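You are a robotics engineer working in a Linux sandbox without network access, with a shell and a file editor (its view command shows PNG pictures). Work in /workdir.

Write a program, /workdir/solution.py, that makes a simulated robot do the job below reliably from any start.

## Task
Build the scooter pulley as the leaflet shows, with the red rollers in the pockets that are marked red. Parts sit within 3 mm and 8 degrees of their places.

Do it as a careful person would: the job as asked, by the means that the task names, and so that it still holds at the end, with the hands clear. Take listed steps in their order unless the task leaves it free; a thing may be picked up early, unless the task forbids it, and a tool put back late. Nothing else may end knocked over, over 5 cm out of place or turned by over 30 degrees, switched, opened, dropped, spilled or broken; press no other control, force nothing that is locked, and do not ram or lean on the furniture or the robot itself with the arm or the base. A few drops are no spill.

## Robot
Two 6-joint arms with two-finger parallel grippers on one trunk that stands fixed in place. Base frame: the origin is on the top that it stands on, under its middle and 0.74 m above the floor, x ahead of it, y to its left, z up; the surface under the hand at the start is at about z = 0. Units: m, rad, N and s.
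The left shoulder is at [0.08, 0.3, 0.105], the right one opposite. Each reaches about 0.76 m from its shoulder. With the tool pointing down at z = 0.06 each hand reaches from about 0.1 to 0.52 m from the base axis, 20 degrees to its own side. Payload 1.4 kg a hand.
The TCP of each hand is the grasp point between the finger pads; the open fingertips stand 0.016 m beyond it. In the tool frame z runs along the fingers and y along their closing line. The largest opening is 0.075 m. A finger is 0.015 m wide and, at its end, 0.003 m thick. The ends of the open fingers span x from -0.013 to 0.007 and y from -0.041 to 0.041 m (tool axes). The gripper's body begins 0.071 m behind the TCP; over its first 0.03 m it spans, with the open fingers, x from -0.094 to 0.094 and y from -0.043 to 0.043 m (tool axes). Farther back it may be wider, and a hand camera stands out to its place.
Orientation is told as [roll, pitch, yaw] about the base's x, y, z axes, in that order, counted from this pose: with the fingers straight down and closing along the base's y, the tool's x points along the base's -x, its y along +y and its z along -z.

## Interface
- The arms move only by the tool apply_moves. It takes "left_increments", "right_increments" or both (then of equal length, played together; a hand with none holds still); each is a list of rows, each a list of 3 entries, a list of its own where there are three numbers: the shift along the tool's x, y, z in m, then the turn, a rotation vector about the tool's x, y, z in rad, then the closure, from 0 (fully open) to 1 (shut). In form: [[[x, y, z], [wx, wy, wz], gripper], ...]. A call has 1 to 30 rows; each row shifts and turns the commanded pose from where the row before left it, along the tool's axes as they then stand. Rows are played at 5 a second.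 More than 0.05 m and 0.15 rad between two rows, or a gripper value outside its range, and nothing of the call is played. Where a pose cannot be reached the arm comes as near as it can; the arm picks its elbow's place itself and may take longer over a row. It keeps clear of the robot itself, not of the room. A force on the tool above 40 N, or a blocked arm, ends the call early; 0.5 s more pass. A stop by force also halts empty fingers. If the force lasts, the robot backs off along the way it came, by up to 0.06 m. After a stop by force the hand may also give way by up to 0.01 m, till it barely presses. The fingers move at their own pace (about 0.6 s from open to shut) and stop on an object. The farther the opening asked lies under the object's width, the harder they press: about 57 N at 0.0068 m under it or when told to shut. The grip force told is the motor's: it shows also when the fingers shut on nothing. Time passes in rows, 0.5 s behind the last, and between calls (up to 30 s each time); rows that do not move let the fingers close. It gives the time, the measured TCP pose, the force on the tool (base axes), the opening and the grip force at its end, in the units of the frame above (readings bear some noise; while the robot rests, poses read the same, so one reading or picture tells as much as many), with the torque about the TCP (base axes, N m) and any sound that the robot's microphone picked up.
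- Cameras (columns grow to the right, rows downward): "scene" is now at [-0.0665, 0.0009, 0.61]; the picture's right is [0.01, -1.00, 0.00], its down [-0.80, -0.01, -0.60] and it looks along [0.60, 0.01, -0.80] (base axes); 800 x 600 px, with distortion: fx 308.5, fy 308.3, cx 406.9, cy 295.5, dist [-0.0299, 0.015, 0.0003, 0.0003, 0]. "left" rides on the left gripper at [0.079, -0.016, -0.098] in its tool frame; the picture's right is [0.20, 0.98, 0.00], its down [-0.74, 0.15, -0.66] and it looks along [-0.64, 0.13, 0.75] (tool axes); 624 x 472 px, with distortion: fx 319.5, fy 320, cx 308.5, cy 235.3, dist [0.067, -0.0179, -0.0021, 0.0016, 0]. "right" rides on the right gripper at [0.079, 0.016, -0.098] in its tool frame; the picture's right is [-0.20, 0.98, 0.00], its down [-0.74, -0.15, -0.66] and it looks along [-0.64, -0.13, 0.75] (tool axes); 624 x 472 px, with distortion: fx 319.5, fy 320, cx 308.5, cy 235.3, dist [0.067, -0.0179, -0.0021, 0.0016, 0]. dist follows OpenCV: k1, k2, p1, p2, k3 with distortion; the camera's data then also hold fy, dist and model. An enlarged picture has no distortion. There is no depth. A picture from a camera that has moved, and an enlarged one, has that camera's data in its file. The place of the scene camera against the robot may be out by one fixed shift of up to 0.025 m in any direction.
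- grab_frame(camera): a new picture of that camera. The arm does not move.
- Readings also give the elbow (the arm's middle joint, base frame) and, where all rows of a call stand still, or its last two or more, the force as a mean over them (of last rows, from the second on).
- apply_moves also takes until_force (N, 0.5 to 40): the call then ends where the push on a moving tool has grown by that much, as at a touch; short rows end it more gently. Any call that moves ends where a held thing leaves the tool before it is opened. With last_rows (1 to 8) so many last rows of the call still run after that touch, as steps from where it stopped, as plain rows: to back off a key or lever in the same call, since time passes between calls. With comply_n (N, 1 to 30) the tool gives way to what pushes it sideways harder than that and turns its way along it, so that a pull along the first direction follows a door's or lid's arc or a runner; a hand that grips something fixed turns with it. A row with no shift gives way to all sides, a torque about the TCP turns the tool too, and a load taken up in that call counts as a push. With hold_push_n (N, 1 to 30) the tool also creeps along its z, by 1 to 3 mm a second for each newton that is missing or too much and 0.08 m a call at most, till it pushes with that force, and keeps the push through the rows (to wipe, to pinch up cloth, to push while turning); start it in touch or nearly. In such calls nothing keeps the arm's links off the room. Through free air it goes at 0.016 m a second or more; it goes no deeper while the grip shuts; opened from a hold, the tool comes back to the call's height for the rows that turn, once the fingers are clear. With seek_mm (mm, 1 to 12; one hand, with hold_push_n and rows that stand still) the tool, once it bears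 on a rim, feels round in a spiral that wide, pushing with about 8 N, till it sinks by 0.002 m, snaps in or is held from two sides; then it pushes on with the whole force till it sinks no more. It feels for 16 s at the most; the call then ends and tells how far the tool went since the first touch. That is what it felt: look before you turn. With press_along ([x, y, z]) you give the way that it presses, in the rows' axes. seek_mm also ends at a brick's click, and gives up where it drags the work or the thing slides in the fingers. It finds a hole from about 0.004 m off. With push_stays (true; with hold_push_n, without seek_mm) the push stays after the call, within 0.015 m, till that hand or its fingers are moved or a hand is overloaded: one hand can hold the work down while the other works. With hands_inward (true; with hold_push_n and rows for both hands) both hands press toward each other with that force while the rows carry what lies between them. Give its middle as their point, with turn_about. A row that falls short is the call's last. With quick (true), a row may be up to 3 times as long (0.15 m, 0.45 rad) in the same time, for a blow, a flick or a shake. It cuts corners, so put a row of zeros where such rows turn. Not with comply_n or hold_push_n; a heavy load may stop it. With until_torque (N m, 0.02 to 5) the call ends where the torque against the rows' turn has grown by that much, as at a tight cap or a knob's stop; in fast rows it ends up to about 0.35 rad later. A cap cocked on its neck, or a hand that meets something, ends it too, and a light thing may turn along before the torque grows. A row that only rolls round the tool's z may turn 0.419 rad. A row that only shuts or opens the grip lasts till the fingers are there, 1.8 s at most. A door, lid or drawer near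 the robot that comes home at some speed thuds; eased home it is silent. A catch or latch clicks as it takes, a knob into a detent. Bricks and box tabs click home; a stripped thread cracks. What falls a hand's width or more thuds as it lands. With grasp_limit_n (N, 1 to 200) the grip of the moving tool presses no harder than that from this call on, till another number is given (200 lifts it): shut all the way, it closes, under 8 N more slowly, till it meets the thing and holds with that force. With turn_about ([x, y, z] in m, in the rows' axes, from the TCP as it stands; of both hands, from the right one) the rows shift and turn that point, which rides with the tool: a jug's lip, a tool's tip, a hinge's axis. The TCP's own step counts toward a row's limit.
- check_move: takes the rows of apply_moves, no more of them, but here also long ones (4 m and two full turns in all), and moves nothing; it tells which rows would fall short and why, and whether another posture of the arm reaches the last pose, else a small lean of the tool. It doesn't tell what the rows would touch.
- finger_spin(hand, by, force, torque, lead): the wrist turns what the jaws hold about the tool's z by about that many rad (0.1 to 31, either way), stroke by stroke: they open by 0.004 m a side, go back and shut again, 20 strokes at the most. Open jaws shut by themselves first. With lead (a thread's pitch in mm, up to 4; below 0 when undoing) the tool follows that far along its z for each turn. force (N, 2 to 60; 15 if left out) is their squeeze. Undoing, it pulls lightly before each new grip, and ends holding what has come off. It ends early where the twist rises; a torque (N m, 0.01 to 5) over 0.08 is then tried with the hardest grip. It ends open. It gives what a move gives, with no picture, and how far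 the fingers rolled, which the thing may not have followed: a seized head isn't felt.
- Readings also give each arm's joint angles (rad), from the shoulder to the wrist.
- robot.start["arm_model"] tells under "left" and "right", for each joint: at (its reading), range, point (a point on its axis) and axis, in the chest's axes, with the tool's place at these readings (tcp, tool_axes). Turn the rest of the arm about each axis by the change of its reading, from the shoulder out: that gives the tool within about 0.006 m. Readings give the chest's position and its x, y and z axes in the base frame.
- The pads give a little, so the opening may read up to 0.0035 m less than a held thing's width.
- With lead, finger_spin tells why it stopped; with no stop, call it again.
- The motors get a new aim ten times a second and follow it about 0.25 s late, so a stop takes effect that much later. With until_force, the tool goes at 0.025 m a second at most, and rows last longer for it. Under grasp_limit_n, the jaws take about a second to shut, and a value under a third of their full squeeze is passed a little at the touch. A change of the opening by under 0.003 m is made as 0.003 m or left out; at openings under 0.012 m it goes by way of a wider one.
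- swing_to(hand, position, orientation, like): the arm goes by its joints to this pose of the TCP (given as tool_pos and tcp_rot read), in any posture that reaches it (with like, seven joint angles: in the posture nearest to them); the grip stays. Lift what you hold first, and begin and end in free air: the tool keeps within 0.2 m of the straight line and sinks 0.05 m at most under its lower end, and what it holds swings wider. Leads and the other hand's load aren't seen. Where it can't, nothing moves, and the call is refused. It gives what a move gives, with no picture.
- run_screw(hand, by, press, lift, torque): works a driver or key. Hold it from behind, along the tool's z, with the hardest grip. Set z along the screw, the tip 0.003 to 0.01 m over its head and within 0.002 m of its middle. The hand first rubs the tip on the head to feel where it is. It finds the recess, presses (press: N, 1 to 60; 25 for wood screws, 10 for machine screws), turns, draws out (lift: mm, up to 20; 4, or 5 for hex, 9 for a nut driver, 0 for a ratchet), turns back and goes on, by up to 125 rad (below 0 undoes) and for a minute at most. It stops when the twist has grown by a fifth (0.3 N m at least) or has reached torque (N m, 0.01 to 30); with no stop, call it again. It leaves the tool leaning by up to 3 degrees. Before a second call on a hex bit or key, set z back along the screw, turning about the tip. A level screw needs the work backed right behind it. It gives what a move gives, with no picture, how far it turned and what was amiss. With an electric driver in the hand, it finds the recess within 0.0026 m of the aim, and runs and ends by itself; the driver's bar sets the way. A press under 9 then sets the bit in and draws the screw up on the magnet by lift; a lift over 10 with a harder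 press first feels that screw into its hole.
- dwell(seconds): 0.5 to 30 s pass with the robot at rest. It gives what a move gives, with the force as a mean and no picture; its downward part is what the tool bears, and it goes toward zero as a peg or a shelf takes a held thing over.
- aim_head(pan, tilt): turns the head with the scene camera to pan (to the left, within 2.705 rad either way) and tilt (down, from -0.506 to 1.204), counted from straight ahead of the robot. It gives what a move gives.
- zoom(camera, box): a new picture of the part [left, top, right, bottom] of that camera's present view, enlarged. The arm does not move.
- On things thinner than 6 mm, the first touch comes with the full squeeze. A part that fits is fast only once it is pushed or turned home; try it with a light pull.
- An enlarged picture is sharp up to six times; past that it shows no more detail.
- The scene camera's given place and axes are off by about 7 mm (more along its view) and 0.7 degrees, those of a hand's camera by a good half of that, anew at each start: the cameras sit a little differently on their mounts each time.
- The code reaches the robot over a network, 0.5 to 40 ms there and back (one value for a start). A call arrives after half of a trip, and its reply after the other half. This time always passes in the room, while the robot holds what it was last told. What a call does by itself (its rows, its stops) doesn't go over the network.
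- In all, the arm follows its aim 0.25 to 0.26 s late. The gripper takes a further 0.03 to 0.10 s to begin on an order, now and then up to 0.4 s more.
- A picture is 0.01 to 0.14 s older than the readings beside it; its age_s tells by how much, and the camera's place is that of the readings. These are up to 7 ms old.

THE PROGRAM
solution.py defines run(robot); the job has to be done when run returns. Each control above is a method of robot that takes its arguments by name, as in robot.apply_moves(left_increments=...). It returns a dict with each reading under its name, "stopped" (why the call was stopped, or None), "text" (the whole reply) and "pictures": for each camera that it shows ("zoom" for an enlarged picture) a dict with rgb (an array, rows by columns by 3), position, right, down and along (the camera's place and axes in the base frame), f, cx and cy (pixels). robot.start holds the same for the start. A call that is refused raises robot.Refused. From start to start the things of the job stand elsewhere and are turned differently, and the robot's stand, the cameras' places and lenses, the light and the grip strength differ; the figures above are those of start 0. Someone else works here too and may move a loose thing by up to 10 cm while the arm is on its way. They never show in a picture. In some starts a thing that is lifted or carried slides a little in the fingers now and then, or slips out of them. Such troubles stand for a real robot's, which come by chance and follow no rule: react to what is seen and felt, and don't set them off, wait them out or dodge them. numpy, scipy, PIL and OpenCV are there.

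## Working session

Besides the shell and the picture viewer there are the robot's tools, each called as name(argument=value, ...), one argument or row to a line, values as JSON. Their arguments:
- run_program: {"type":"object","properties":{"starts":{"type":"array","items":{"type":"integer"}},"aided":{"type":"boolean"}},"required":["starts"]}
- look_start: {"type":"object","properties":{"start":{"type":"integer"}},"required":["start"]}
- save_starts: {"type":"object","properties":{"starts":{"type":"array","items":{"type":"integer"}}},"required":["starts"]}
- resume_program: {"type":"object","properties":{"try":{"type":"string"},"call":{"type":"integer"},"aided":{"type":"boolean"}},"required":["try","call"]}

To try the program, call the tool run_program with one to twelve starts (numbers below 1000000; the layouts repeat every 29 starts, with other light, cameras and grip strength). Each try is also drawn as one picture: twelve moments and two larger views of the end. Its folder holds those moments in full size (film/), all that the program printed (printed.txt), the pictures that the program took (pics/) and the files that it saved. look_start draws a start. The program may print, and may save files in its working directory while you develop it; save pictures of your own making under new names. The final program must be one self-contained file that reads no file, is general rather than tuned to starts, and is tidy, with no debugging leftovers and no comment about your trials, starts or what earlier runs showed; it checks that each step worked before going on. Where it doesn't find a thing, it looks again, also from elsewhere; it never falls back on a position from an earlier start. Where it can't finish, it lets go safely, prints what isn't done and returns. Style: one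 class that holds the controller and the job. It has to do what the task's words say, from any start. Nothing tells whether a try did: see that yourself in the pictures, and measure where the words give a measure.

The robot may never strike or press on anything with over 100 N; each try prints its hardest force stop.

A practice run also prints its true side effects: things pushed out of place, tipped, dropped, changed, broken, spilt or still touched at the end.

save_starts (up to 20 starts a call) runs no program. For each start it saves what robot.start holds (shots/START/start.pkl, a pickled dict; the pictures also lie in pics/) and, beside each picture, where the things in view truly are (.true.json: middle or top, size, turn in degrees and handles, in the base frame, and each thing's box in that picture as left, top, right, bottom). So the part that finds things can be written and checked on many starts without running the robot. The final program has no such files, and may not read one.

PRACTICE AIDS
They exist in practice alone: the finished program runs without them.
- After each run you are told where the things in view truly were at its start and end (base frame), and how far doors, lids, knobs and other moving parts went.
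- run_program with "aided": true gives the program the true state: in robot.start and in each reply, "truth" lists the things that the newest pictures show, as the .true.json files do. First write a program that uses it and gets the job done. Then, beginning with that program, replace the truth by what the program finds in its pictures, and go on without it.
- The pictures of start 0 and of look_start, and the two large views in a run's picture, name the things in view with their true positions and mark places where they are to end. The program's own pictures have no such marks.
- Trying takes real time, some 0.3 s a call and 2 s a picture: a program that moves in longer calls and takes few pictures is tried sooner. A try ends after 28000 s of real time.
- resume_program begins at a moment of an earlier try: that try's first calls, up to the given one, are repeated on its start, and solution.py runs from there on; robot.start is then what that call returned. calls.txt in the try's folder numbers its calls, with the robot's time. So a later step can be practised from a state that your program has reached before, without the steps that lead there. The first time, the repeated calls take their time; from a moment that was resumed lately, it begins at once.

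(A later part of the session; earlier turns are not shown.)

```bash
cd /workdir; cat src/30_vision.py src/40_finding.py
```

```text
# ---------------------------------------------------------------- pictures

def view_of(picture):
    """A picture with its lens, and the camera's pose as the robot tells it."""
    axes = np.column_stack([picture["right"], picture["down"], picture["along"]])
    told = pose(Rotation.from_matrix(axes).as_matrix(), picture["position"])
    return Record(rgb=picture["rgb"], f=np.array([picture["f"], picture.get("fy", picture["f"])]),
                  centre=np.array([picture["cx"], picture["cy"]]) - PIXEL_MIDDLE,
                  dist=np.asarray(picture.get("dist", np.zeros(5)), float),
                  size=np.array(picture["rgb"].shape[1::-1]),
                  told=told, camera=told, screens=np.zeros((0, 3, 3)), slopes={}, changes=None)


def project(view, points):
    """Pixels of points that are given in the camera's axes."""
    points = np.asarray(points, float)
    x, y = np.moveaxis(points[..., :2] / np.maximum(points[..., 2:], 1e-3), -1, 0)
    k1, k2, p1, p2, _ = view.dist
    r2 = np.minimum(x * x + y * y, 3.0)
    radial = 1 + k1 * r2 + k2 * r2 * r2
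    u = x * radial + 2 * p1 * x * y + p2 * (r2 + 2 * x * x)
    v = y * radial + 2 * p2 * x * y + p1 * (r2 + 2 * y * y)
    return np.stack([u, v], -1) * view.f + view.centre


def rays(view, pixels):
    """Directions, in the camera's axes, of the lines of sight through pixels."""
    flat = (np.reshape(pixels, (-1, 1, 2)) - view.centre) / view.f
    flat = cv2.undistortPoints(flat, np.eye(3), view.dist)[:, 0]
    return np.c_[flat, np.ones(len(flat))]


def onto_level(view, camera, pixels, z):
    """Where the lines of sight through pixels meet the level z."""
    d = rays(view, pixels) @ camera[:3, :3].T
    return camera[:3, 3] + d * ((z - camera[2, 3]) / np.minimum(d[:, 2], -1e-3))[:, None]


def inside(view, pixels, margin=0.0):
    return np.all((pixels >= margin) & (pixels <= view.size - 1 - margin), -1)


def sample(image, pixels):
    pixels = np.asarray(pixels, np.float32)
    return cv2.remap(image, pixels[..., 0], pixels[..., 1], cv2.INTER_LINEAR, borderMode=cv2.BORDER_REPLICATE)


def slopes(view, blur):
    """How brightness and two hues change along the columns and the rows, in units of the grain."""
    if blur not in view.slopes:
        r, g, b = np.moveaxis(np.log(view.rgb.astype(np.float32) + 25), -1, 0)
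        image = cv2.GaussianBlur(np.dstack([(r + 2 * g + b) / 4, 0.8 * (r - b), 0.8 * (r + b - 2 * g)]), (0, 0), blur)
        gx, gy = (cv2.Sobel(image, cv2.CV_32F, i, 1 - i) for i in (1, 0))
        grain = np.median(np.sqrt((gx[::3, ::3] ** 2 + gy[::3, ::3] ** 2).sum(-1))) + 0.02 / blur
        view.slopes[blur] = gx / grain, gy / grain
    return view.slopes[blur]


def hidden(points, faces, slack=0.0006):
    """Which points lie behind a face; all in the camera's axes."""
    out = np.zeros(len(points), bool)
    faces = faces[(faces[:, :, 2] > 0.005).any(1)]
    if not len(faces) or not len(points):
        return out
    a, b, c = faces.transpose(1, 0, 2)
    sides = np.stack([np.cross(b, c), np.cross(c, a), np.cross(a, b)])
    volume = np.einsum("ij,ij->i", a, sides[0])
    keep = np.abs(volume) > 1e-13
    sides = (sides[:, keep] / volume[keep, None]).astype(np.float32)
    near = (points - slack * unit(points)).astype(np.float32)
    w = sides @ near.T
    return ((w.min(0) > 0) & (w.sum(0) > 1)).any(0)


def silhouette(profile, eye):
    """The lines along which a round body turns away from the eye."""
    far, side = max(np.hypot(eye[0], eye[1]), 1e-6), np.arctan2(eye[1], eye[0])
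    (r, z), (dr, dz) = profile[:-1].T, np.diff(profile, axis=0).T
    half = np.arccos(np.clip((dz * r + dr * (eye[2] - z)) / (np.maximum(dz, 1e-9) * far), -1, 1))
    lines = []
    for a in (side + half, side - half):
        for k in range(len(half)):
            if 0 < half[k] < np.pi:
                lines.append([[[q * np.cos(a[k]), q * np.sin(a[k]), h] for q, h in profile[k:k + 2]]])
            if k and half[k] != half[k - 1]:
                lines.append(path(arc(r[k], z[k], a[k - 1], a[k], 24)).lines)
    return lines


def outline(s, eye, step):
    """Points and directions along the lines of a shape, as seen from eye; in the shape's axes."""
    lines = np.concatenate([s.lines] + [line for profile in s.barrels for line in silhouette(profile, eye)])
    along = lines[:, 1] - lines[:, 0]
    length = np.linalg.norm(along, axis=1)
    ends = np.cumsum(length)
    at = np.arange(step / 2, ends[-1], step)
    i = np.searchsorted(ends, at)
    return lines[i, 1] - along[i] * ((ends[i] - at) / length[i])[:, None], along[i] / length[i, None]


def seen_outline(view, s, T, screens, step):
    """The part of the outline that shows when the shape stands at T in the camera's axes."""
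    points, along = outline(s, inv(T)[:3, 3], step)
    there = apply(T, points)
    keep = inside(view, project(view, there), 4) & (there[:, 2] > 0.02)
    keep &= np.linalg.norm(np.cross(unit(there), along @ T[:3, :3].T), axis=1) > 0.25
    keep[keep] = ~hidden(there[keep], apply(T, s.faces))
    if screens is not None:
        keep[keep] = ~hidden(there[keep], screens)
    return points[keep], along[keep]


def pixels_and_normals(view, T, points, along):
    pixels = project(view, apply(T, points))
    tangent = unit(project(view, apply(T, points + 1e-4 * along)) - pixels)
    return pixels, np.c_[tangent[:, 1], -tangent[:, 0]]


def edge_strength(view, blur, pixels, normals):
    """How much the picture looks like an edge across the normals, in units of the grain."""
    gx, gy = (sample(g, pixels) for g in slopes(view, blur))
    nx, ny = normals[..., :1, None], normals[..., 1:, None]
    across = np.linalg.norm(gx * nx + gy * ny, axis=-1)
    lengthwise = np.linalg.norm(gx * ny - gy * nx, axis=-1)
    return np.maximum(across - lengthwise, 0)


def edge_peaks(view, blur, pixels, normals, reach):
    """Offsets of the edges along each normal, and their weights."""
    offsets = np.linspace(-reach, reach, 41)
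    e = edge_strength(view, blur, pixels[:, None] + offsets[None, :, None] * normals[:, None], normals)
    left, mid, right = e[:, :-2], e[:, 1:-1], e[:, 2:]
    peak = (mid >= left) & (mid > right)
    bend = np.where(peak, 2 * mid - left - right, 1)
    at = offsets[1:-1] + np.where(peak, (right - left) / (2 * bend), 0) * (offsets[1] - offsets[0])
    return at, peak * mid ** 2 / (mid ** 2 + 4) * np.sqrt(np.minimum(mid, 25) / 4)


def fit_pose(view, s, T, prior, screens=None, spreads=(0.0012, 0.0007, 0.0004, 0.00025), step=0.0008):
    """Moves a shape from T (camera's axes) till its lines lie on the picture's edges.

    prior is the information matrix of a nudge from T. The result holds the pose, the
    length of the outline that shows and the share of it that found an edge.
    """
    start = T
    scale = view.f[0] / T[2, 3]
    for spread in spreads:
        sigma = max(spread * scale, 0.7)
        blur = 1.0 if sigma < 2.2 else 1.6 if sigma < 5 else 3.0
        points, along = seen_outline(view, s, T, screens, step)
        if len(points) < 12:
            return Record(T=start, length=0.0, share=0.0)
        pixels, normals = pixels_and_normals(view, T, points, along)
        at, weight = edge_peaks(view, blur, pixels, normals, 3.5 * sigma)
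        J = np.stack([((project(view, apply(nudge(T, d), points)) - pixels) * normals).sum(1) / 1e-5
                      for d in 1e-5 * np.eye(6)], 1)
        off, d = between(start, T), np.zeros(6)
        for _ in range(8):
            gap = at - (J @ d)[:, None]
            w = weight * np.exp(-0.5 * (gap / sigma) ** 2)
            total = w.sum(1)
            trust = total / (total + 0.25)
            pull = (w * gap).sum(1) / (total + 1e-9)
            info = (J.T * trust) @ J / (EDGE_NOISE * sigma) ** 2
            d += np.linalg.solve(info + prior, J.T @ (trust * pull) / (EDGE_NOISE * sigma) ** 2 - prior @ (off + d))
        T = nudge(T, d)
    return Record(T=T, length=len(points) * step, share=float(trust.mean()))


def loose(shift, turn):
    """Information matrix for spreads of a shift (m) and a turn (rad); each one number or three."""
    return np.diag(1 / np.r_[np.broadcast_to(shift, 3), np.broadcast_to(turn, 3)] ** 2)


def edge_maps(view, blur):
    """For twelve directions of the normal, how edge-like each pixel is, from 0 to 1."""
    if ("maps", blur) not in view.slopes:
        gx, gy = slopes(view, blur)
        xx, xy, yy = (gx * gx).sum(-1), (gx * gy).sum(-1), (gy * gy).sum(-1)
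        turns = np.arange(12) * np.pi / 12
        across = [np.sqrt(np.abs(c * c * xx + 2 * c * s * xy + s * s * yy))
                  for c, s in zip(np.cos(turns).tolist(), np.sin(turns).tolist())]
        edges = [np.maximum(across[k] - across[k - 6], 0) for k in range(12)]
        view.slopes["maps", blur] = [np.pad((e / (e + 4))[1:-1, 1:-1], 1) for e in edges]
    return view.slopes["maps", blur]


def edge_score(view, pitch, pixels, normals):
    """Mean edge-likeness of an outline (rows) in each of many placings (columns) that lie pitch pixels apart."""
    maps = edge_maps(view, 1.0 if pitch < 1.5 else 1.6 if pitch < 3 else 3.0)
    turn = np.round(np.arctan2(normals[:, 1], normals[:, 0]) / np.pi * 12).astype(int) % 12
    return sum(sample(maps[k], pixels[turn == k]).sum(0) for k in np.unique(turn)) / len(pixels)


def slide_search(view, s, T, reach, screens=None, step=0.001, grid=0.0005):
    """Slides the outline over the picture, up to reach (m) each way: the best pose and its score."""
    points, along = seen_outline(view, s, T, screens, step)
    if len(points) < 12:
        return T, 0.0
    scale = view.f[0] / T[2, 3]
    pixels, normals = pixels_and_normals(view, T, points, along)
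    pitch = max(grid * scale, 1.0)
    line = np.arange(-reach * scale, reach * scale + pitch, pitch)
    shifts = np.stack(np.meshgrid(line, line), -1).reshape(-1, 2)
    score = edge_score(view, pitch, pixels[:, None] + shifts[None], normals)
    sight = unit(rays(view, project(view, T[:3, 3]) + shifts[np.argmax(score)])[0])
    return pose(T[:3, :3], sight * np.linalg.norm(T[:3, 3])), float(score.max())


# ---------------------------------------------------------------- finding things in a picture
# view.camera is the camera's pose in the room, view.screens are the faces known to stand in the way,
# view.changes is a mask, where there is one, of what is new in the scene.

FLATTERY = 0.12  # what the pulley's own edges add to the quality of a grey part that is fitted on it


def colour_mask(view, colour, distance):
    """The pixels of a colour; a roller's brass core and its pale glint, at that distance, are filled in."""
    if colour not in view.slopes:
        r, g, b = np.moveaxis(np.log(cv2.GaussianBlur(view.rgb.astype(np.float32), (0, 0), 0.7) + 10), -1, 0)
        gaps = np.ones((2 * int(0.0045 * view.f[0] / distance) + 1,) * 2, np.uint8)
        if colour == "red":
            mask = (r - g > 0.62) & (g - b < 0.55 * (r - g))
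            mask = cv2.morphologyEx(mask.astype(np.uint8), cv2.MORPH_CLOSE, gaps) & (r - b > 0.35)
        elif colour == "yellow":
            mask = (g - b > 0.78) & (r - g < 0.45 * (g - b))
            mask = cv2.morphologyEx(mask.astype(np.uint8), cv2.MORPH_CLOSE, gaps) & (g - b > 0.4)
        else:
            mask = (b - r > 0.42) & (b - g > 0.2)
        view.slopes[colour] = mask.astype(np.uint8)
    return view.slopes[colour]


def painted(view, faces):
    """The pixels that faces, given in the camera's axes, cover."""
    mask = np.zeros(view.rgb.shape[:2], np.uint8)
    corners = np.round(16 * project(view, faces[(faces[:, :, 2] > 0.005).all(1)])).astype(np.int32)
    for triangle in corners:
        cv2.fillConvexPoly(mask, triangle, 1, shift=4)
    return mask


def colour_match(view, kind, T):
    """How well, from 0 to 1, a part at T (camera's axes) and the patch of its colour cover each other."""
    body = painted(view, apply(T, kind.shape.faces))
    near = cv2.dilate(body, np.ones((3, 3), np.uint8), iterations=int(0.003 * view.f[0] / T[2, 3]) + 1)
    rows, columns = np.nonzero(near)
    pick = slice(None, None, len(rows) // 1500 + 1)
    rows, columns = rows[pick], columns[pick]
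    if len(rows) < 10:
        return 0.0
    coloured, covered = colour_mask(view, kind.colour, T[2, 3])[rows, columns] > 0, body[rows, columns] > 0
    sight, rgb = unit(rays(view, np.c_[columns, rows])), view.rgb[rows, columns] + 10.0
    maybe_hidden, surely_hidden = (hidden(sight * (np.linalg.norm(T[:3, 3]) - share * kind.size), view.screens)
                                   for share in (0.3, 1.1))
    coloured |= covered & (kind is SHOE) & (rgb[:, 2] > 1.1 * rgb[:, 0])
    shown = coloured | ~maybe_hidden & (rgb.max(1) > 50)
    return ((coloured & covered) * (1 - 0.5 * surely_hidden)).sum() / max(((coloured | covered) & shown).sum(), 1)


def level_prior(T, shift=0.01, height=0.002, tilt=0.01, yaw=0.3):
    """Information, for nudges of T (room's axes), that it stays on its level."""
    turn = np.kron(np.eye(2), T[:3, :3])
    return turn.T @ loose([shift, shift, height], [tilt, tilt, yaw]) @ turn


def level_search(view, s, T, reach, step, grid=0.0007):
    """Shifts a shape on its level (room's axes), up to reach each way: the best score and its pose."""
    into = inv(view.camera)
    points, along = seen_outline(view, s, into @ T, view.screens, step)
    if len(points) < 12:
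        return 0.0, T
    scale = view.f[0] / (into @ T)[2, 3]
    grid = max(1.2 / scale, grid)
    line = np.arange(-reach, reach + grid / 2, grid)
    shifts = np.stack(np.meshgrid(line, line, [0]), -1).reshape(-1, 3)
    pixels, normals = pixels_and_normals(view, into @ T, points, along)
    flow = np.stack([project(view, apply(into @ shifted(T, d), points)) - pixels for d in 1e-3 * np.eye(3)], 1) / 1e-3
    score = edge_score(view, grid * scale, pixels[:, None] + shifts @ flow, normals)
    return float(score.max()), shifted(T, shifts[np.argmax(score)])


def fit_in_room(view, s, T, prior, coarse=0.0012):
    """fit_pose for a pose in the room's axes; the result also holds the pose in the camera's axes."""
    seen = inv(view.camera) @ T
    step = max(0.0008, 1.5 * seen[2, 3] / view.f[0])
    fit = fit_pose(view, s, seen, prior, view.screens, np.geomspace(coarse, 0.00022, 4 + (coarse > 0.0015)), step)
    fit.seen, fit.T = fit.T, view.camera @ fit.T
    return fit


def best_fit(view, s, guesses, reach, keep=3, **level):
    """Fits of the guesses whose outlines suit the picture best after a search on their level."""
    step = max(0.0012, np.ptp(s.faces[..., 0]) / 30)
    ranked = sorted((level_search(view, s, T, reach, step) for T in guesses), key=lambda found: -found[0])
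    return [fit_in_room(view, s, T, level_prior(T, **level), 0.0016) for _, T in ranked[:keep]]


def best_slide(view, s, T, reach):
    """A fit for a camera whose own pose is known only roughly."""
    slides = []
    for yaw in np.array([-2, -1, 0, 1, 2]) * (0.02 + reach):
        seen = inv(view.camera) @ T @ pose(rz(yaw))
        slides += [slide_search(view, s, pose(seen[:3, :3], seen[:3, 3] * (1 + more * reach)), reach, None, 0.004, 0.0012)
                   for more in (-1.6, -0.8, 0, 0.8, 1.6)]
    fits = [fit_in_room(view, s, view.camera @ seen, loose(0.02, 0.1), 0.0025)
            for seen, _ in sorted(slides, key=lambda found: -found[1])[:4]]
    return max(fits, key=lambda fit: fit.share)


def rate(view, kind, fit):
    """Gives a fit its quality: from its edges, and from its colour or else from how much of it shows and is new."""
    fit.quality = fit.share * min(fit.length / (6 * kind.size), 1)
    if kind.colour and fit.length:
        fit.quality = np.sqrt(fit.share) * colour_match(view, kind, fit.seen) ** 2
    elif view.changes:
        body = painted(view.changes, apply(fit.seen, kind.shape.faces))
        fit.quality *= min(1.4 * (body * view.changes.mask).sum() / max(body.sum(), 1), 1)
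    return fit


def favourite(fits, lead=1.1):
    """The first of the fits, unless another is better by that factor."""
    best = max(fits, key=lambda fit: fit.quality)
    return best if best.quality > lead * fits[0].quality else fits[0]


def spot(view, kind, pixel, rests, level):
    """The best fit of a part that lies, in any of its ways, on a level at about this pixel."""
    fits = []
    for way in rests:
        middle = onto_level(view, view.camera, pixel, level + way.height)[0]
        guesses = [pose(rz(yaw) @ way.R, middle) for yaw in way.yaws]
        for fit in best_fit(view, kind.shape, guesses, 0.003 if kind.colour else 0.012, height=0.002):
            rate(view, kind, fit).quality -= 0.04 * (way is not kind.rests[0])
            fits.append(fit)
    return max(fits, key=lambda fit: fit.quality)


def tumbled(view, kind, fit, pixel, level):
    """The fit, or a better one of the part lying askew on that level at about this pixel."""
    leans = [rot(axis) for k in range(1, 6) for axis in arc(0.11 * k, 0, count=6 * k)[1:]]
    tilts = [rot(axis) for tilt in (0.17, 0.45) for axis in arc(tilt, 0, count=7)[1:]]
    for stage in range(3):
        if not 0.3 * kind.enough < fit.quality < 0.65:
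            break
        R = fit.T[:3, :3]
        if kind is PLATE:
            turns = R @ spins(60)[:20, :3, :3] if stage else leans @ R
        else:
            turns = [np.eye(3), *tilts, *Rotation.random(0 if stage else 90, 0).as_matrix()] @ R
        heights = level - (kind.shape.faces @ turns[:, 2].T).min((0, 1))
        guesses = [pose(R, onto_level(view, view.camera, pixel, height)[0]) for R, height in zip(turns, heights)]
        reach = 0.004 if stage or kind.colour else 0.4 * kind.size
        fits = best_fit(view, kind.shape, guesses, reach, keep=len(guesses) // 15 + 3, height=0.002, tilt=0.2)
        fit, before = favourite([fit] + [rate(view, kind, other) for other in fits]), fit
        if fit is before:
            break
        pixel = project(view, fit.seen[:3, 3])
    return fit


def on_board(board, points, margin=0.0):
    return np.all(np.abs(apply(inv(board), points)[..., :2]) < BOARD_HALF + margin, -1)


def board_spots(board, apart, margin=0.0):
    """The middles of cells that cover the board and a margin round it."""
    x, y = (np.linspace(-half, half, 2 * int(np.ceil(2 * half / apart)) + 1)[1::2] for half in BOARD_HALF + margin)
    return apply(board, np.stack(np.meshgrid(x, y, [0]), -1).reshape(-1, 3))


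def from_above(view, image, middle, reach, grid):
    """An image as it lies on the level of middle: the cells' places and what they show."""
    line = np.arange(-reach, reach, grid)
    places = middle + np.stack(np.meshgrid(line, line, [0]), -1)[:, :, 0]
    there = apply(inv(view.camera), places)
    pixels = project(view, there)
    return places, sample(image, pixels), inside(view, pixels) & (there[..., 2] > 0.5 * np.abs(there[..., :2]).max(-1))


def peaks(places, score, apart, count):
    """The places of the highest scores that lie some cells apart."""
    top = (score == cv2.dilate(score, np.ones((2 * apart + 1,) * 2, np.uint8))) & (score > 0)
    return places[top][np.argsort(-score[top])[:count]]


def grey_discs(view, level, count):
    """Places where something grey, of the size of the sheave or the plate, has light wood round it."""
    grid = 0.004
    wood = view.rgb[..., 1].astype(np.float32) - view.rgb[..., 2]
    places, wood, shown = from_above(view, wood, np.array([0.3, 0, level]), 0.7, grid)
    middle = cv2.filter2D(wood, -1, (lambda disc: disc / disc.sum())(cv2.circle(np.zeros((21, 21)), (10, 10), 10, 1, -1)))
    wood = cv2.blur(wood, (5, 5))
    ring = [np.roll(wood, tuple(np.round(d[:2]).astype(int)), (0, 1)) for d in arc(0.072 / grid, 0, count=12)[1:]]
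    return peaks(places, (np.percentile(ring, 35, axis=0) - middle).astype(np.float32) * shown, 10, count)


def changed_pixels(before, now):
    """Where two pictures from one spot differ."""
    gain = cv2.GaussianBlur(np.log((now.rgb + np.float32(25)) / (before.rgb + np.float32(25))), (0, 0), 0.7)
    mask = (np.abs(gain - np.median(gain, (0, 1))).max(-1) > 0.13).astype(np.float32)
    return cv2.morphologyEx(mask, cv2.MORPH_CLOSE, np.ones((3, 3)))


def patches(view, size, count):
    """Places at which the view's mask has a patch of about this radius."""
    grid = 0.002
    places, mask, shown = from_above(view, view.mask, np.array([0.3, 0, BOARD_TOP + 0.015]), 0.7, grid)
    inner, outer = (cv2.GaussianBlur(mask, (0, 0), share * size / grid) for share in (0.55, 1.1))
    return peaks(places, (inner - outer - 0.1) * shown, int(size / grid), count)


def candidates(view, kind, board, margin):
    """Pixels at which such a part may lie on the board or within a margin round it."""
    into = inv(view.camera)
    if kind is PLATE:
        places = grey_discs(view, BOARD_TOP + 0.008, 3)
    elif kind is BOSS:
        cells = board_spots(board, 0.06, margin) + kind.rests[0].height * UP
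        cells = cells[inside(view, project(view, apply(into, cells)))]
        found = [level_search(view, kind.shape, pose(None, cell), 0.042, 0.003, 0.0012) for cell in cells]
        places = np.reshape([T[:3, 3] for _, T in sorted(found, key=lambda f: -f[0])], (-1, 3))
    else:
        distance = apply(into, onto_level(view, view.camera, view.size / 2, BOARD_TOP))[0, 2]
        mask = cv2.morphologyEx(colour_mask(view, kind.colour, distance), cv2.MORPH_CLOSE, np.ones((5, 5), np.uint8))
        stats = cv2.connectedComponentsWithStats(mask)[2]
        places = onto_level(view, view.camera, stats[:, :2] + (stats[:, 2:4] - 1) / 2, BOARD_TOP + 0.008)
        area = stats[:, 4] * (apply(into, places)[:, 2] / view.f[0] / kind.size) ** 2
        places = places[(area > 0.5) & (area < 5)]
    places = places[on_board(board, places, margin) & (unit(view.camera[:3, 3] - places)[:, 2] > 0.4)]
    places = apply(into, places)
    pixels, half = project(view, places), min(kind.size, 0.02) * view.f[0] / places[:, 2:]
    return pixels[inside(view, pixels, half) & ~hidden(places, view.screens, 0.05)]


def marked_pockets(view, seen):
    """Which of the six pockets have a red mark on the rim."""
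    marks = apply(seen, arc(0.0495, 0.0244, count=6)[:6])
    r, g, _ = sample(cv2.blur(np.log(view.rgb.astype(np.float32) + 10), (3, 3)), project(view, marks)[None])[0].T
    return [k for k in range(6) if r[k] - g[k] > np.min(r - g) + 0.4]


def find_board(view, sheave):
    """The board's pose; its fixture holds the sheave a little off its middle."""
    guesses = [pose(rz(yaw), sheave[:3, 3]) @ pose(None, [0, 0.02, 0]) for yaw in np.radians(np.arange(0, 360, 1.5))]
    _, T = max((level_search(view, BOARD, T, 0.005, 0.012) for T in guesses), key=lambda found: found[0])
    return fit_in_room(view, BOARD, T, level_prior(T, height=0.003), 0.006)


def find_leaflet(view, board):
    """The pose of the leaflet's stand, which is behind the board."""
    guesses = [board @ pose(rz(yaw), [x, 0.26, -BOARD_TOP]) for x in np.arange(-0.2, 0.21, 0.04) for yaw in (-0.04, 0, 0.04)]
    _, T = max((level_search(view, LEAFLET, T, 0.025, 0.01) for T in guesses), key=lambda found: found[0])
    return fit_in_room(view, LEAFLET, T, level_prior(T, height=0.003), 0.006)
```

```bash
cd /workdir; cat src/50_room.py src/55_grasps.py
```

```text
# ---------------------------------------------------------------- where the hand truly is
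# arm.errors: six joint offsets, six sags per N m, a nudge of the tool and a shift of the arm's foot.

ERROR_SPREADS = np.r_[0.03, 0.012, 0.012, 0.04, 0.04, 0.04, 0.001, 0.002, 0.002, 0.01, 0.01, 0.01,
                      0.004, 0.002, 0.002, 0.008, 0.008, 0.008, 0.02, 0.02, 0.002]
MASSES = ((1, [0, 0, 0.13], 1.47), (2, [0.12, 0, 0.055], 0.98), (3, [0.03, 0, -0.06], 0.47),
          (4, [0, 0, -0.03], 0.4), (5, [0, 0, -0.09], 0.6))


def joint_errors(arm, angles):
    frames = link_frames(arm.name, angles)
    loads = np.zeros(np.shape(angles))
    for link, middle, mass in MASSES:
        at = frames[link][..., :3, :] @ np.r_[middle, 1]
        for k, T in enumerate(frames[:link + 1]):
            loads[..., k] += (np.cross(at - T[..., :3, 3], -9.81 * mass * UP) * T[..., :3, AXES[k]]).sum(-1)
    return arm.errors[:6] + loads * arm.errors[6:12]


def tool_at(arm, angles):
    """The tool's pose in the room when the joints read these angles."""
    T = forward(arm.name, angles + joint_errors(arm, angles))
    return shifted(nudge(T, arm.errors[12:18]), arm.errors[18:])


def angles_for(arm, T):
    """The readings that put the tool at T in the room, and how far they stay inside the limits."""
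    true, room = inverse(arm.name, shifted(T, -arm.errors[18:]) @ inv(nudge(np.eye(4), arm.errors[12:18])))
    angles = true - joint_errors(arm, true - arm.errors[:6])
    return angles, np.minimum(room + 0.05, inverse(arm.name, forward(arm.name, angles))[1])


def calibrated(arm, sights, sheave):
    """The errors that best explain sights of the sheave: pairs of readings and of its pose in the camera."""
    angles = np.array([a for a, _ in sights])

    def misses(errors):
        tools = tool_at(Record(name=arm.name, errors=errors), angles)
        miss = np.array([between(sheave, T @ arm.eye @ seen) for T, (_, seen) in zip(tools, sights)])
        return np.r_[(miss / np.repeat([0.0005, 0.003], 3)).ravel(), errors / ERROR_SPREADS]

    return least_squares(misses, arm.errors, x_scale=ERROR_SPREADS, loss="soft_l1", f_scale=3).x


def lifted(hand, angles, height, tilt=2.0):
    """The angles with the TCP straight above; the tool tilts outward (rad/m), which keeps it in reach."""
    T = forward(hand, angles)
    T[..., :3, :3] = forward(hand, angles - [0, tilt * height, 0, 0, 0, 0])[..., :3, :3]
    return inverse(hand, shifted(T, height * UP))[0]


def raised(hand, angles, height):
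    """The angles with the TCP straight above, and the tool tilted no more than the joints' limits ask."""
    options = np.array([lifted(hand, angles, height, tilt) for tilt in (0, 1, 2, 3)])
    return options[np.argmax(np.minimum(inverse(hand, forward(hand, options))[1], 0.02))]


def run_up(hand, angles, height):
    """Angles a little above, from which every joint has to slide to get back: a joint that sticks can't be aimed."""
    back, J = raised(hand, angles, height) - angles, jacobian(hand, angles)
    least = np.array([0.008, 0.016, 0.01, 0.01, 0.014, 0.01])
    ways = np.r_[1, np.sign(back[1:4]), -np.sign(J[:2, 0] @ J[:2, 4]), -np.sign(angles[5])]
    return angles + np.where(np.abs(back) < least, ways * least, back)


# ---------------------------------------------------------------- keeping clear
# The robot is a set of balls (x, y, z, radius); small things are upright pillars (x, y, top, radius).

LINK_BALLS = ((1, [[0, 0, z, 0.04] for z in (0.06, 0.11, 0.16, 0.21)]),
              (2, [[0, 0, 0, 0.055], [0.04, 0, 0.05, 0.045]] + [[x, 0, 0.06, 0.04] for x in (0.1, 0.15, 0.2)]),
              (3, [[0, 0, 0, 0.048], [0.06, 0, -0.03, 0.042], [0.065, 0, -0.074, 0.045], [0, 0, -0.074, 0.044]]))
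FINGER_BALLS = np.array([[0.5, 1.5, 14.5, 1.5], [-4.6, 1.5, 14.3, 1.5], [-9.7, 1.5, 14, 1.5], [-0.5, 2.3, 5, 2.5],
                         [-9, 2.3, 5, 2.5], [-17, 2.3, 5, 2.5], [-1.5, 3.5, -7, 3.5], [-14, 3.5, -7, 3.5],
                         [-26, 3.5, -7, 3.5], [-4, 7, -24, 7], [-20, 7, -24, 7], [-37, 7, -24, 7], [-62, 9, -41, 8]])


def hand_balls(hand, gap):
    """The balls of the hand in the tool's frame, the fingers first."""
    finger = FINGER_BALLS + [0, 500 * gap, 0, 0]
    body = np.array([[x, max(500 * gap + 10, 28), -58, 19] for x in (-76, -44, -10)])
    rest_of_it = [[-76, 0, -60, 19], [-10, 0, -60, 19], [-44, 0, -90, 36], [-44, 0, -125, 36],
                  [20, -6 * SIDE[hand], -92, 14], [52, -12 * SIDE[hand], -100, 14], [88, -18 * SIDE[hand], -108, 26]]
    return np.r_[finger, finger * [1, -1, 1, 1], body, body * [1, -1, 1, 1], rest_of_it] / 1000


def carried(T, balls):
    """Balls as they ride with poses T."""
    balls = np.asarray(balls, float)
    middles = balls[:, :3] @ np.swapaxes(T[..., :3, :3], -1, -2) + T[..., None, :3, 3]
    return np.concatenate([middles, np.broadcast_to(balls[:, 3:], middles.shape[:-1] + (1,))], -1)


def arm_balls(arm, angles, gap):
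    """The balls of the links and those of the hand, in the room."""
    frames = link_frames(arm.name, angles + arm.errors[:6])
    links = [carried(shifted(frames[link], arm.errors[18:]), balls) for link, balls in LINK_BALLS]
    return np.concatenate(links, -2), carried(tool_at(arm, angles), hand_balls(arm.name, gap))


def off_balls(balls, others):
    apart = np.linalg.norm(balls[..., :, None, :3] - others[..., None, :, :3], axis=-1)
    return (apart - balls[..., :, None, 3] - others[..., None, :, 3]).min((-1, -2))


def off_pillars(balls, pillars):
    d = balls[..., None, :3] - pillars[:, :3]
    beside, above = np.hypot(d[..., 0], d[..., 1]) - pillars[:, 3], d[..., 2]
    apart = np.where((beside > 0) & (above > 0), np.hypot(beside, above), np.maximum(beside, above))
    return (apart - balls[..., None, 3]).min((-1, -2))


def off_leaflet(balls, leaflet):
    """Clearance from the leaflet's stand and from the wall behind it."""
    x, y, z = np.moveaxis(apply(inv(leaflet), balls[..., :3]), -1, 0)
    out = np.stack([np.abs(x) - 0.21, z - 0.265, 0.488 * z - 0.873 * (y + 0.096)])
    stand = np.linalg.norm(np.maximum(out, 0), axis=0) + np.minimum(out.max(0), 0)
    return (np.minimum(stand, 0.11 - y) - balls[..., 3]).min(-1) - 0.005


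def in_shade(eye, spots, balls):
    """Which spots the balls hide from the eye."""
    aside = np.linalg.norm(np.cross(balls[..., None, :3] - eye, unit(spots - eye)), axis=-1)
    return (aside < balls[..., 3:] + 0.01).any(-2)


def pillars_round(radius, start, count, top, size):
    return np.c_[arc(radius, top, start, start + 2 * np.pi, count)[1:], np.full(count, size)] / 1000


SHEAVE_PILLARS = np.r_[[[0, 0, 0.0225, 0.052], [0, 0, 0.028, 0.016]], pillars_round(40.5, np.pi / 6, 3, 43, 3),
                       pillars_round(47, np.pi / 6, 3, 43, 3)]
BOARD_PILLARS = np.r_[pillars_round(60, np.pi / 4, 4, 14, 12) - [0, 0.02, 0, 0], [[-0.135, 0.025, 0.008, 0.007]]]
HOLDERS = np.array([[-235, 35, 7, 25]] + [[x + dx, y, 3, 2.5] for x in (-235, -180, -125, 125, 180, 235)
                                          for dx in (-4.5, 0, 4.5) for y in (-93.5, -76.5)]) / 1000


def part_pillars(kind, T):
    if kind is PLATE:
        return carried(T, [[0, 0, 0.003, 0.046], [0, 0, 0.015, 0.013]])
    corners = kind.shape.faces.reshape(-1, 3) @ T[:3, :3].T
    return np.r_[T[:3, 3] + corners[:, 2].max() * UP, np.hypot(*corners[:, :2].T).max()][None]


def beside_pillars(points, pillars):
    return (np.linalg.norm(points[:, None, :2] - pillars[:, :2], axis=-1) - pillars[:, 3]).min(1)


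def resampled(points, lengths, count):
    """Points at even steps along a line whose pieces have these lengths."""
    run = np.r_[0, np.cumsum(lengths + 1e-9)]
    return np.array([np.interp(np.linspace(0, run[-1], count), run, column) for column in points.T]).T


def open_route(board, pillars, start, end, size):
    """A way, seen from above, that keeps a part of this size over bare board wherever it can."""
    low, high = np.minimum(start, end) - 0.12, np.maximum(start, end) + 0.12
    cells = np.r_[[start, end], np.mgrid[low[0]:high[0]:0.004, low[1]:high[1]:0.004].reshape(2, -1).T]
    risk = 1 + 10 * (1 - beside_pillars(cells, pillars) / (size + 0.015)).clip(0, 1) ** 2
    risk += 5 * ~on_board(board, np.insert(cells, 2, BOARD_TOP, 1), -0.04)
    tree = KDTree(cells)
    links = tree.sparse_distance_matrix(tree, 0.0092, output_type="coo_matrix")
    links.data *= risk[links.row] + risk[links.col]
    onward, way = dijkstra(links, indices=1, return_predecessors=True)[1], [0]
    while way[-1] != 1:
        way.append(onward[way[-1]])
    return gaussian_filter1d(cells[[0] * 4 + way + [1] * 4], 1.0, axis=0)


def bearing_load(arm, angles, load, places):
    """Angles that bring a point of the tool's frame to places.

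    The wrist's posture is as in the angles given, but tilted outward where the reach asks for that.
    """
    angles = np.array(np.broadcast_to(angles, places.shape[:-1] + (6,)))
    for _ in range(10):
        T = tool_at(arm, angles)
        T[..., :3, 3] = places - T[..., :3, :3] @ load
        solved, room = angles_for(arm, T)
        angles[..., 0] = solved[..., 0]
        angles[..., 1] -= 0.4 * (solved[..., 3] - HIGHEST[3] + 0.04).clip(0)
    return solved, room


def eased(count):
    """Shares of the way, row by row, for a move that starts and ends gently."""
    return (1 - np.cos(np.pi * np.arange(1, count + 1) / count))[:, None] / 2


def curve(start, via, end, shares):
    """Angles on the parabola that runs from start through via to end."""
    return start + shares * (end - start) + 4 * shares * (1 - shares) * (via - (start + end) / 2)[..., None, :]


def paced(hand, start, end, stride, via=None):
    """The fewest rows of angles from start to end in which no step is longer than stride or turns too far."""
    via = (start + end) / 2 if via is None else via
    for count in range(2, 200):
        angles = curve(start, via, end, eased(count))
        T = forward(hand, np.r_[[start], angles])
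        turns = turn_between(T[1:], T[:-1])
        if np.linalg.norm(np.diff(T[:, :3, 3], axis=0), axis=1).max() < stride and turns.max() < 0.14:
            break
    return angles


# ---------------------------------------------------------------- grasps and seats

FINGERTIP = np.array([-0.0046, 0, 0.0158])
PITCHES = np.radians(np.arange(-49, 50, 7))
HOVER = 0.03
CRUISE = 0.11
SKIM = 0.008
ASTRAY = 0.2
PLATE_HEIGHT = 0.0285
RELAY_COST = 4.0
NEW_ARM_COST = 1.5
SPARE_GAP = {"fit": 0.012, "relay": 0.01, "stretch": 0.007, "scoop": 0.047, "free": 0.007}


def grasp(yaw, pitch, height):
    """The tool's pose over a part's origin, with the middle of the fingertips at that height."""
    R = upright(yaw) @ ry(pitch)
    return pose(R, height * UP - R @ FINGERTIP)


def grasps_of(kind):
    """The tool's poses in a part's frame (but for the turns that leave the part as it is), and the width held."""
    if kind is BOSS:
        return np.array([grasp(0, pitch, 0.004) for pitch in PITCHES]), 0.024
    if kind is PLATE:
        return np.array([grasp(yaw, pitch, 0.007 + 0.004 * abs(pitch))
                         for yaw in np.radians(range(0, 120, 12)) for pitch in PITCHES]), 0.026
    if kind is SHOE:
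        return np.array([grasp(yaw, pitch, 0.0005 + 0.003 * abs(pitch)) for yaw in (0, np.pi) for pitch in PITCHES]), 0.016
    return np.array([pose(rx(np.pi / 2)) @ shifted(grasp(0, 0, -0.0005), [0.001, 0, 0])]), 0.014


def carrying_grasps(part):
    """Tool poses (room's axes) that take a part any way it lies, though not fit for its seat: pairs of poses and width."""
    kind, turns = part.kind, (part.T @ part.kind.alike)[:, :3, :3]
    middle = apply(part.T, 0.011 * UP * (kind is PLATE))
    ground = apply(part.T, kind.shape.faces)[..., 2].min() + 0.003 * (kind is PLATE)
    families = []
    for line, width in kind.spans:
        lines = np.r_[turns @ line, -turns @ line]
        lines = lines[np.abs(lines[:, 2]) < 0.2]
        poses = []
        for yaw in np.unique(np.round(np.arctan2(-lines[:, 0], lines[:, 1]) / 0.03)) * 0.03:
            for pitch in np.radians(np.arange(-70, 71, 7)):
                T = shifted(grasp(yaw, pitch, 0), middle) @ pose(None, 0.003 * UP)
                corner = apply(T, FINGERTIP)[2] - 0.0066 * abs(np.sin(pitch))
                poses.append(shifted(T, max(ground + 0.002 - corner, 0) * UP))
        families += [(np.array(poses), width / 1000)] * bool(poses)
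    return families


def stretching_grasps(part, bearing):
    """Tool poses (room's axes) that reach far out along a bearing: triples of poses, width and cost.

    The hand lies low, and is rolled to keep its camera off the ground; the fingertips' corners do the holding.
    """
    pitch, lean, roll = np.radians(np.mgrid[-70:-39:1.5, -16:17:4, -69:70:3].reshape(3, -1))
    poses = pose(rz(bearing), part.T[:3, 3]) @ axis_turns(1, pitch) @ axis_turns(0, lean) @ axis_turns(2, roll)
    poses = poses @ pose(upright(0)) @ pose(None, [0.002, 0, -0.0145])
    ground = apply(part.T, part.kind.shape.faces)[..., 2].min()
    for line, width in part.kind.spans:
        skew = 1 - np.square((part.T @ part.kind.alike)[:, :3, :3] @ line @ poses[:, :3, 1].T).max(0)
        T, skew = poses[skew < 0.08], skew[skew < 0.08]
        slope = T[:, 2, 1]
        corner = T[:, 2] @ [0.002, 0, 0.016, 1] - np.abs(slope) * (width / 2000 + SPARE_GAP["stretch"] / 2 + 0.003)
        T[:, :3, 3] += (UP - slope[:, None] * T[:, :3, 1]) * ((ground + 0.002 - corner).clip(0) / (1 - slope ** 2))[:, None]
        if len(T):
            yield T, width / 1000, 20 * (slope ** 2 + skew)


def scooping_grasps(plate):
    """Tool poses (room's axes) with one finger slid under the rim of a raised plate, between its notches.

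    They come in pairs of poses and lead: the tool's steeper pose short of the rim, in its own frame.
    """
    for side in (1, -1):
        toe = pose(None, FINGERTIP + [0, side * (SPARE_GAP["scoop"] / 2 + 0.0045), 0])
        ground = levelled(plate.T, plate.T[2, 3] - 0.006)
        poses = [ground @ pose(rz(np.radians(sector + turn))) @ pose(ry(-pitch) @ upright(side * np.pi / 2), [-0.038, 0, 0])
                 for sector in (0, 120, 240) for turn in range(-36, 37, 6) for pitch in np.radians(range(60, 72, 2))]
        yield np.array(poses) @ inv(toe), toe @ pose(rx(-0.3 * side), [0, 0.009 * side, -0.022]) @ inv(toe)


def pinching_grasps(part):
    """Tool poses (room's axes) that take as much of a part as stands out of a tight place: pairs of poses and width."""
    corners = apply(part.T, part.kind.shape.faces)
    for yaw in np.radians(range(0, 360, 10)):
        poses = [shifted(grasp(yaw, pitch, height), part.T[:3, 3]) for height in (-0.003, 0, 0.003, 0.005) for pitch in PITCHES]
        yield np.array(poses), np.ptp(corners @ upright(yaw)[:, 1])


def settling(kind, R):
    """How parts come to lie that are let go turned by R, and a cost for their tipping over and for lying amiss."""
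    ups = np.concatenate([way.R[2] @ kind.alike[:, :3, :3] for way in kind.rests])
    nearest = np.argmax(R[:, 2] @ ups.T, 1)
    up = np.einsum("nij,nj->ni", R, ups[nearest])
    tip = np.arccos(np.clip(up[:, 2], -1, 1))
    amiss = np.array([1 - way.R[2] @ kind.rests[0].R[2] for way in kind.rests])[nearest // len(kind.alike)]
    return Rotation.from_rotvec(unit(np.cross(up, UP)) * tip[:, None]).as_matrix() @ R, 6 * amiss + 1000 * kind.size * tip ** 2


def standing(kind, R, spots):
    """The poses of parts that are turned by R and touch the ground at spots."""
    corners = np.unique(kind.shape.faces.reshape(-1, 3), axis=0)
    return np.array([pose(turn, spot - (corners @ turn[2]).min() * UP) for turn, spot in zip(R, spots)])


def righting_costs(kind, grasps):
    """The least cost of settling with which a part can be set down from these grasps (part's frame)."""
    back = np.swapaxes(grasps[:, :3, :3], 1, 2)
    return np.min([settling(kind, upright(0) @ ry(pitch) @ back)[1] + pitch ** 2 for pitch in PITCHES[1:-2]], 0)


def slant(arm, T):
    """How far from straight down the hand's camera looks at the fingertips, for tool poses T."""
    return np.arccos(T[..., 2, :3] @ unit(arm.eye[:3, 3] - FINGERTIP))


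def cheapest(arm, part, T, cost, width, purpose, lead=np.eye(4)):
    """The plan to take a part at the cheapest of the tool poses T; an arm that is yet to be calibrated costs more."""
    best = np.unravel_index(np.argmin(cost), cost.shape)
    return Record(cost=cost[best] + NEW_ARM_COST * (not arm.calibrated), arm=arm, part=part, grasp=inv(part.T) @ T[best],
                  width=width, purpose=purpose, lead=lead)


def squared_up(kind, R):
    """A part's axes R in the tool's frame, once the fingers have turned its nearest span onto their closing line."""
    lines = np.concatenate([R @ kind.alike[:, :3, :3] @ line for line, _ in kind.spans])
    line = lines[np.argmax(np.abs(lines[:, 1]))]
    return rot(np.cross(line, Y) * np.sign(line[1])) @ R


def seat(kind, turn, radii, heights, slack, play, R=None):
    """A part's place in the sheave's frame, at a turn in degrees; all lengths in mm.

    radii: where the part's origin goes in and where it ends.
    heights: where it is lined up, where the seat has caught it, where it is let go and where it ends.
    slack: the shifts outward, sideways and up and the three turns (degrees) that pass in lining it up.
    play: how far the part may be taken to lie off its end, sideways and in height, when it is looked at.
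    """
    axes = pose(rz(np.radians(turn))) @ pose(None, [radii[0] / 1000, 0, 0])
    entry, caught, release, home = np.array(heights) / 1000
    return Record(kind=kind, axes=axes, T=axes @ pose(R), entry=entry, caught=caught, release=release,
                  home=axes @ pose(R, [(radii[1] - radii[0]) / 1000, 0, home]), play=np.array(play) / 1000,
                  slack=np.r_[np.array(slack[:3]) / 1000, np.radians(slack[3:])])


def seats_of(marked):
    seats = [seat(BOSS, 0, (0, 0), (43.2, 34, 28, 14), (0.7, 0.7, 9, 2, 2, 90), (0.1, 4))]
    seats += [seat(RED if k in marked else YELLOW, 60 * k, (27.5, 25.4), (33.1, 28.2, 25.2, 19), (2, 0.7, 9, 3, 90, 3),
                   (2, 1), rx(np.pi / 2)) for k in range(6)]
    seats += [seat(PLATE, 30, (0, 0), (29.5, 29.5, 29.5, 28.5), (0.35, 0.35, 1.8, 1.5, 1.5, 0.35), (2, 0.6))]
    return seats + [seat(SHOE, turn, (37.5, 40.5), (53, 36.2, 33.8, 34), (1.8, 0.7, 9, 2.5, 3, 2.5), (1, 4))
                    for turn in (30, 150, 270)]


def off_seat(place, target, T):
    """Where a part at T (sheave's frame) is, and how it is turned from its target, in the seat's axes."""
    into = inv(place.axes)
    return np.r_[(into @ T)[:3, 3], into[:3, :3] @ rotvec(T[:3, :3] @ target[:3, :3].T)]


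def seated(place, T):
    """Whether a part at T (sheave's frame) sits in its seat."""
    turn = turn_between(T @ place.kind.alike, place.home).min()
    return np.linalg.norm((T - place.home)[:3, 3].clip([-1, -1, 0])) < 0.0028 and turn < np.radians(9)


def notch_offset(plate, place):
    """How far outward, sideways and upward the plate's notch lies from where it belongs at a shoe's seat."""
    notches = apply(inv(levelled(place.home, PLATE_HEIGHT)) @ plate, arc(0.0405, 0, count=3))
    return notches[np.argmin(np.linalg.norm(notches, axis=1))]


def notch_fits(plate, place):
    outward, sideways, _ = notch_offset(plate, place)
    return outward < 0.0009 and abs(sideways) < 0.0012


def load_balls(kind, held):
    """The balls of a held part in the tool's frame."""
    if kind is PLATE:
        return carried(held, np.c_[np.r_[arc(0.041, 0, count=16), arc(0.02, 0, count=6)], np.full(24, 0.006)])
    return carried(held, [[0, 0, 0, kind.size]])
```

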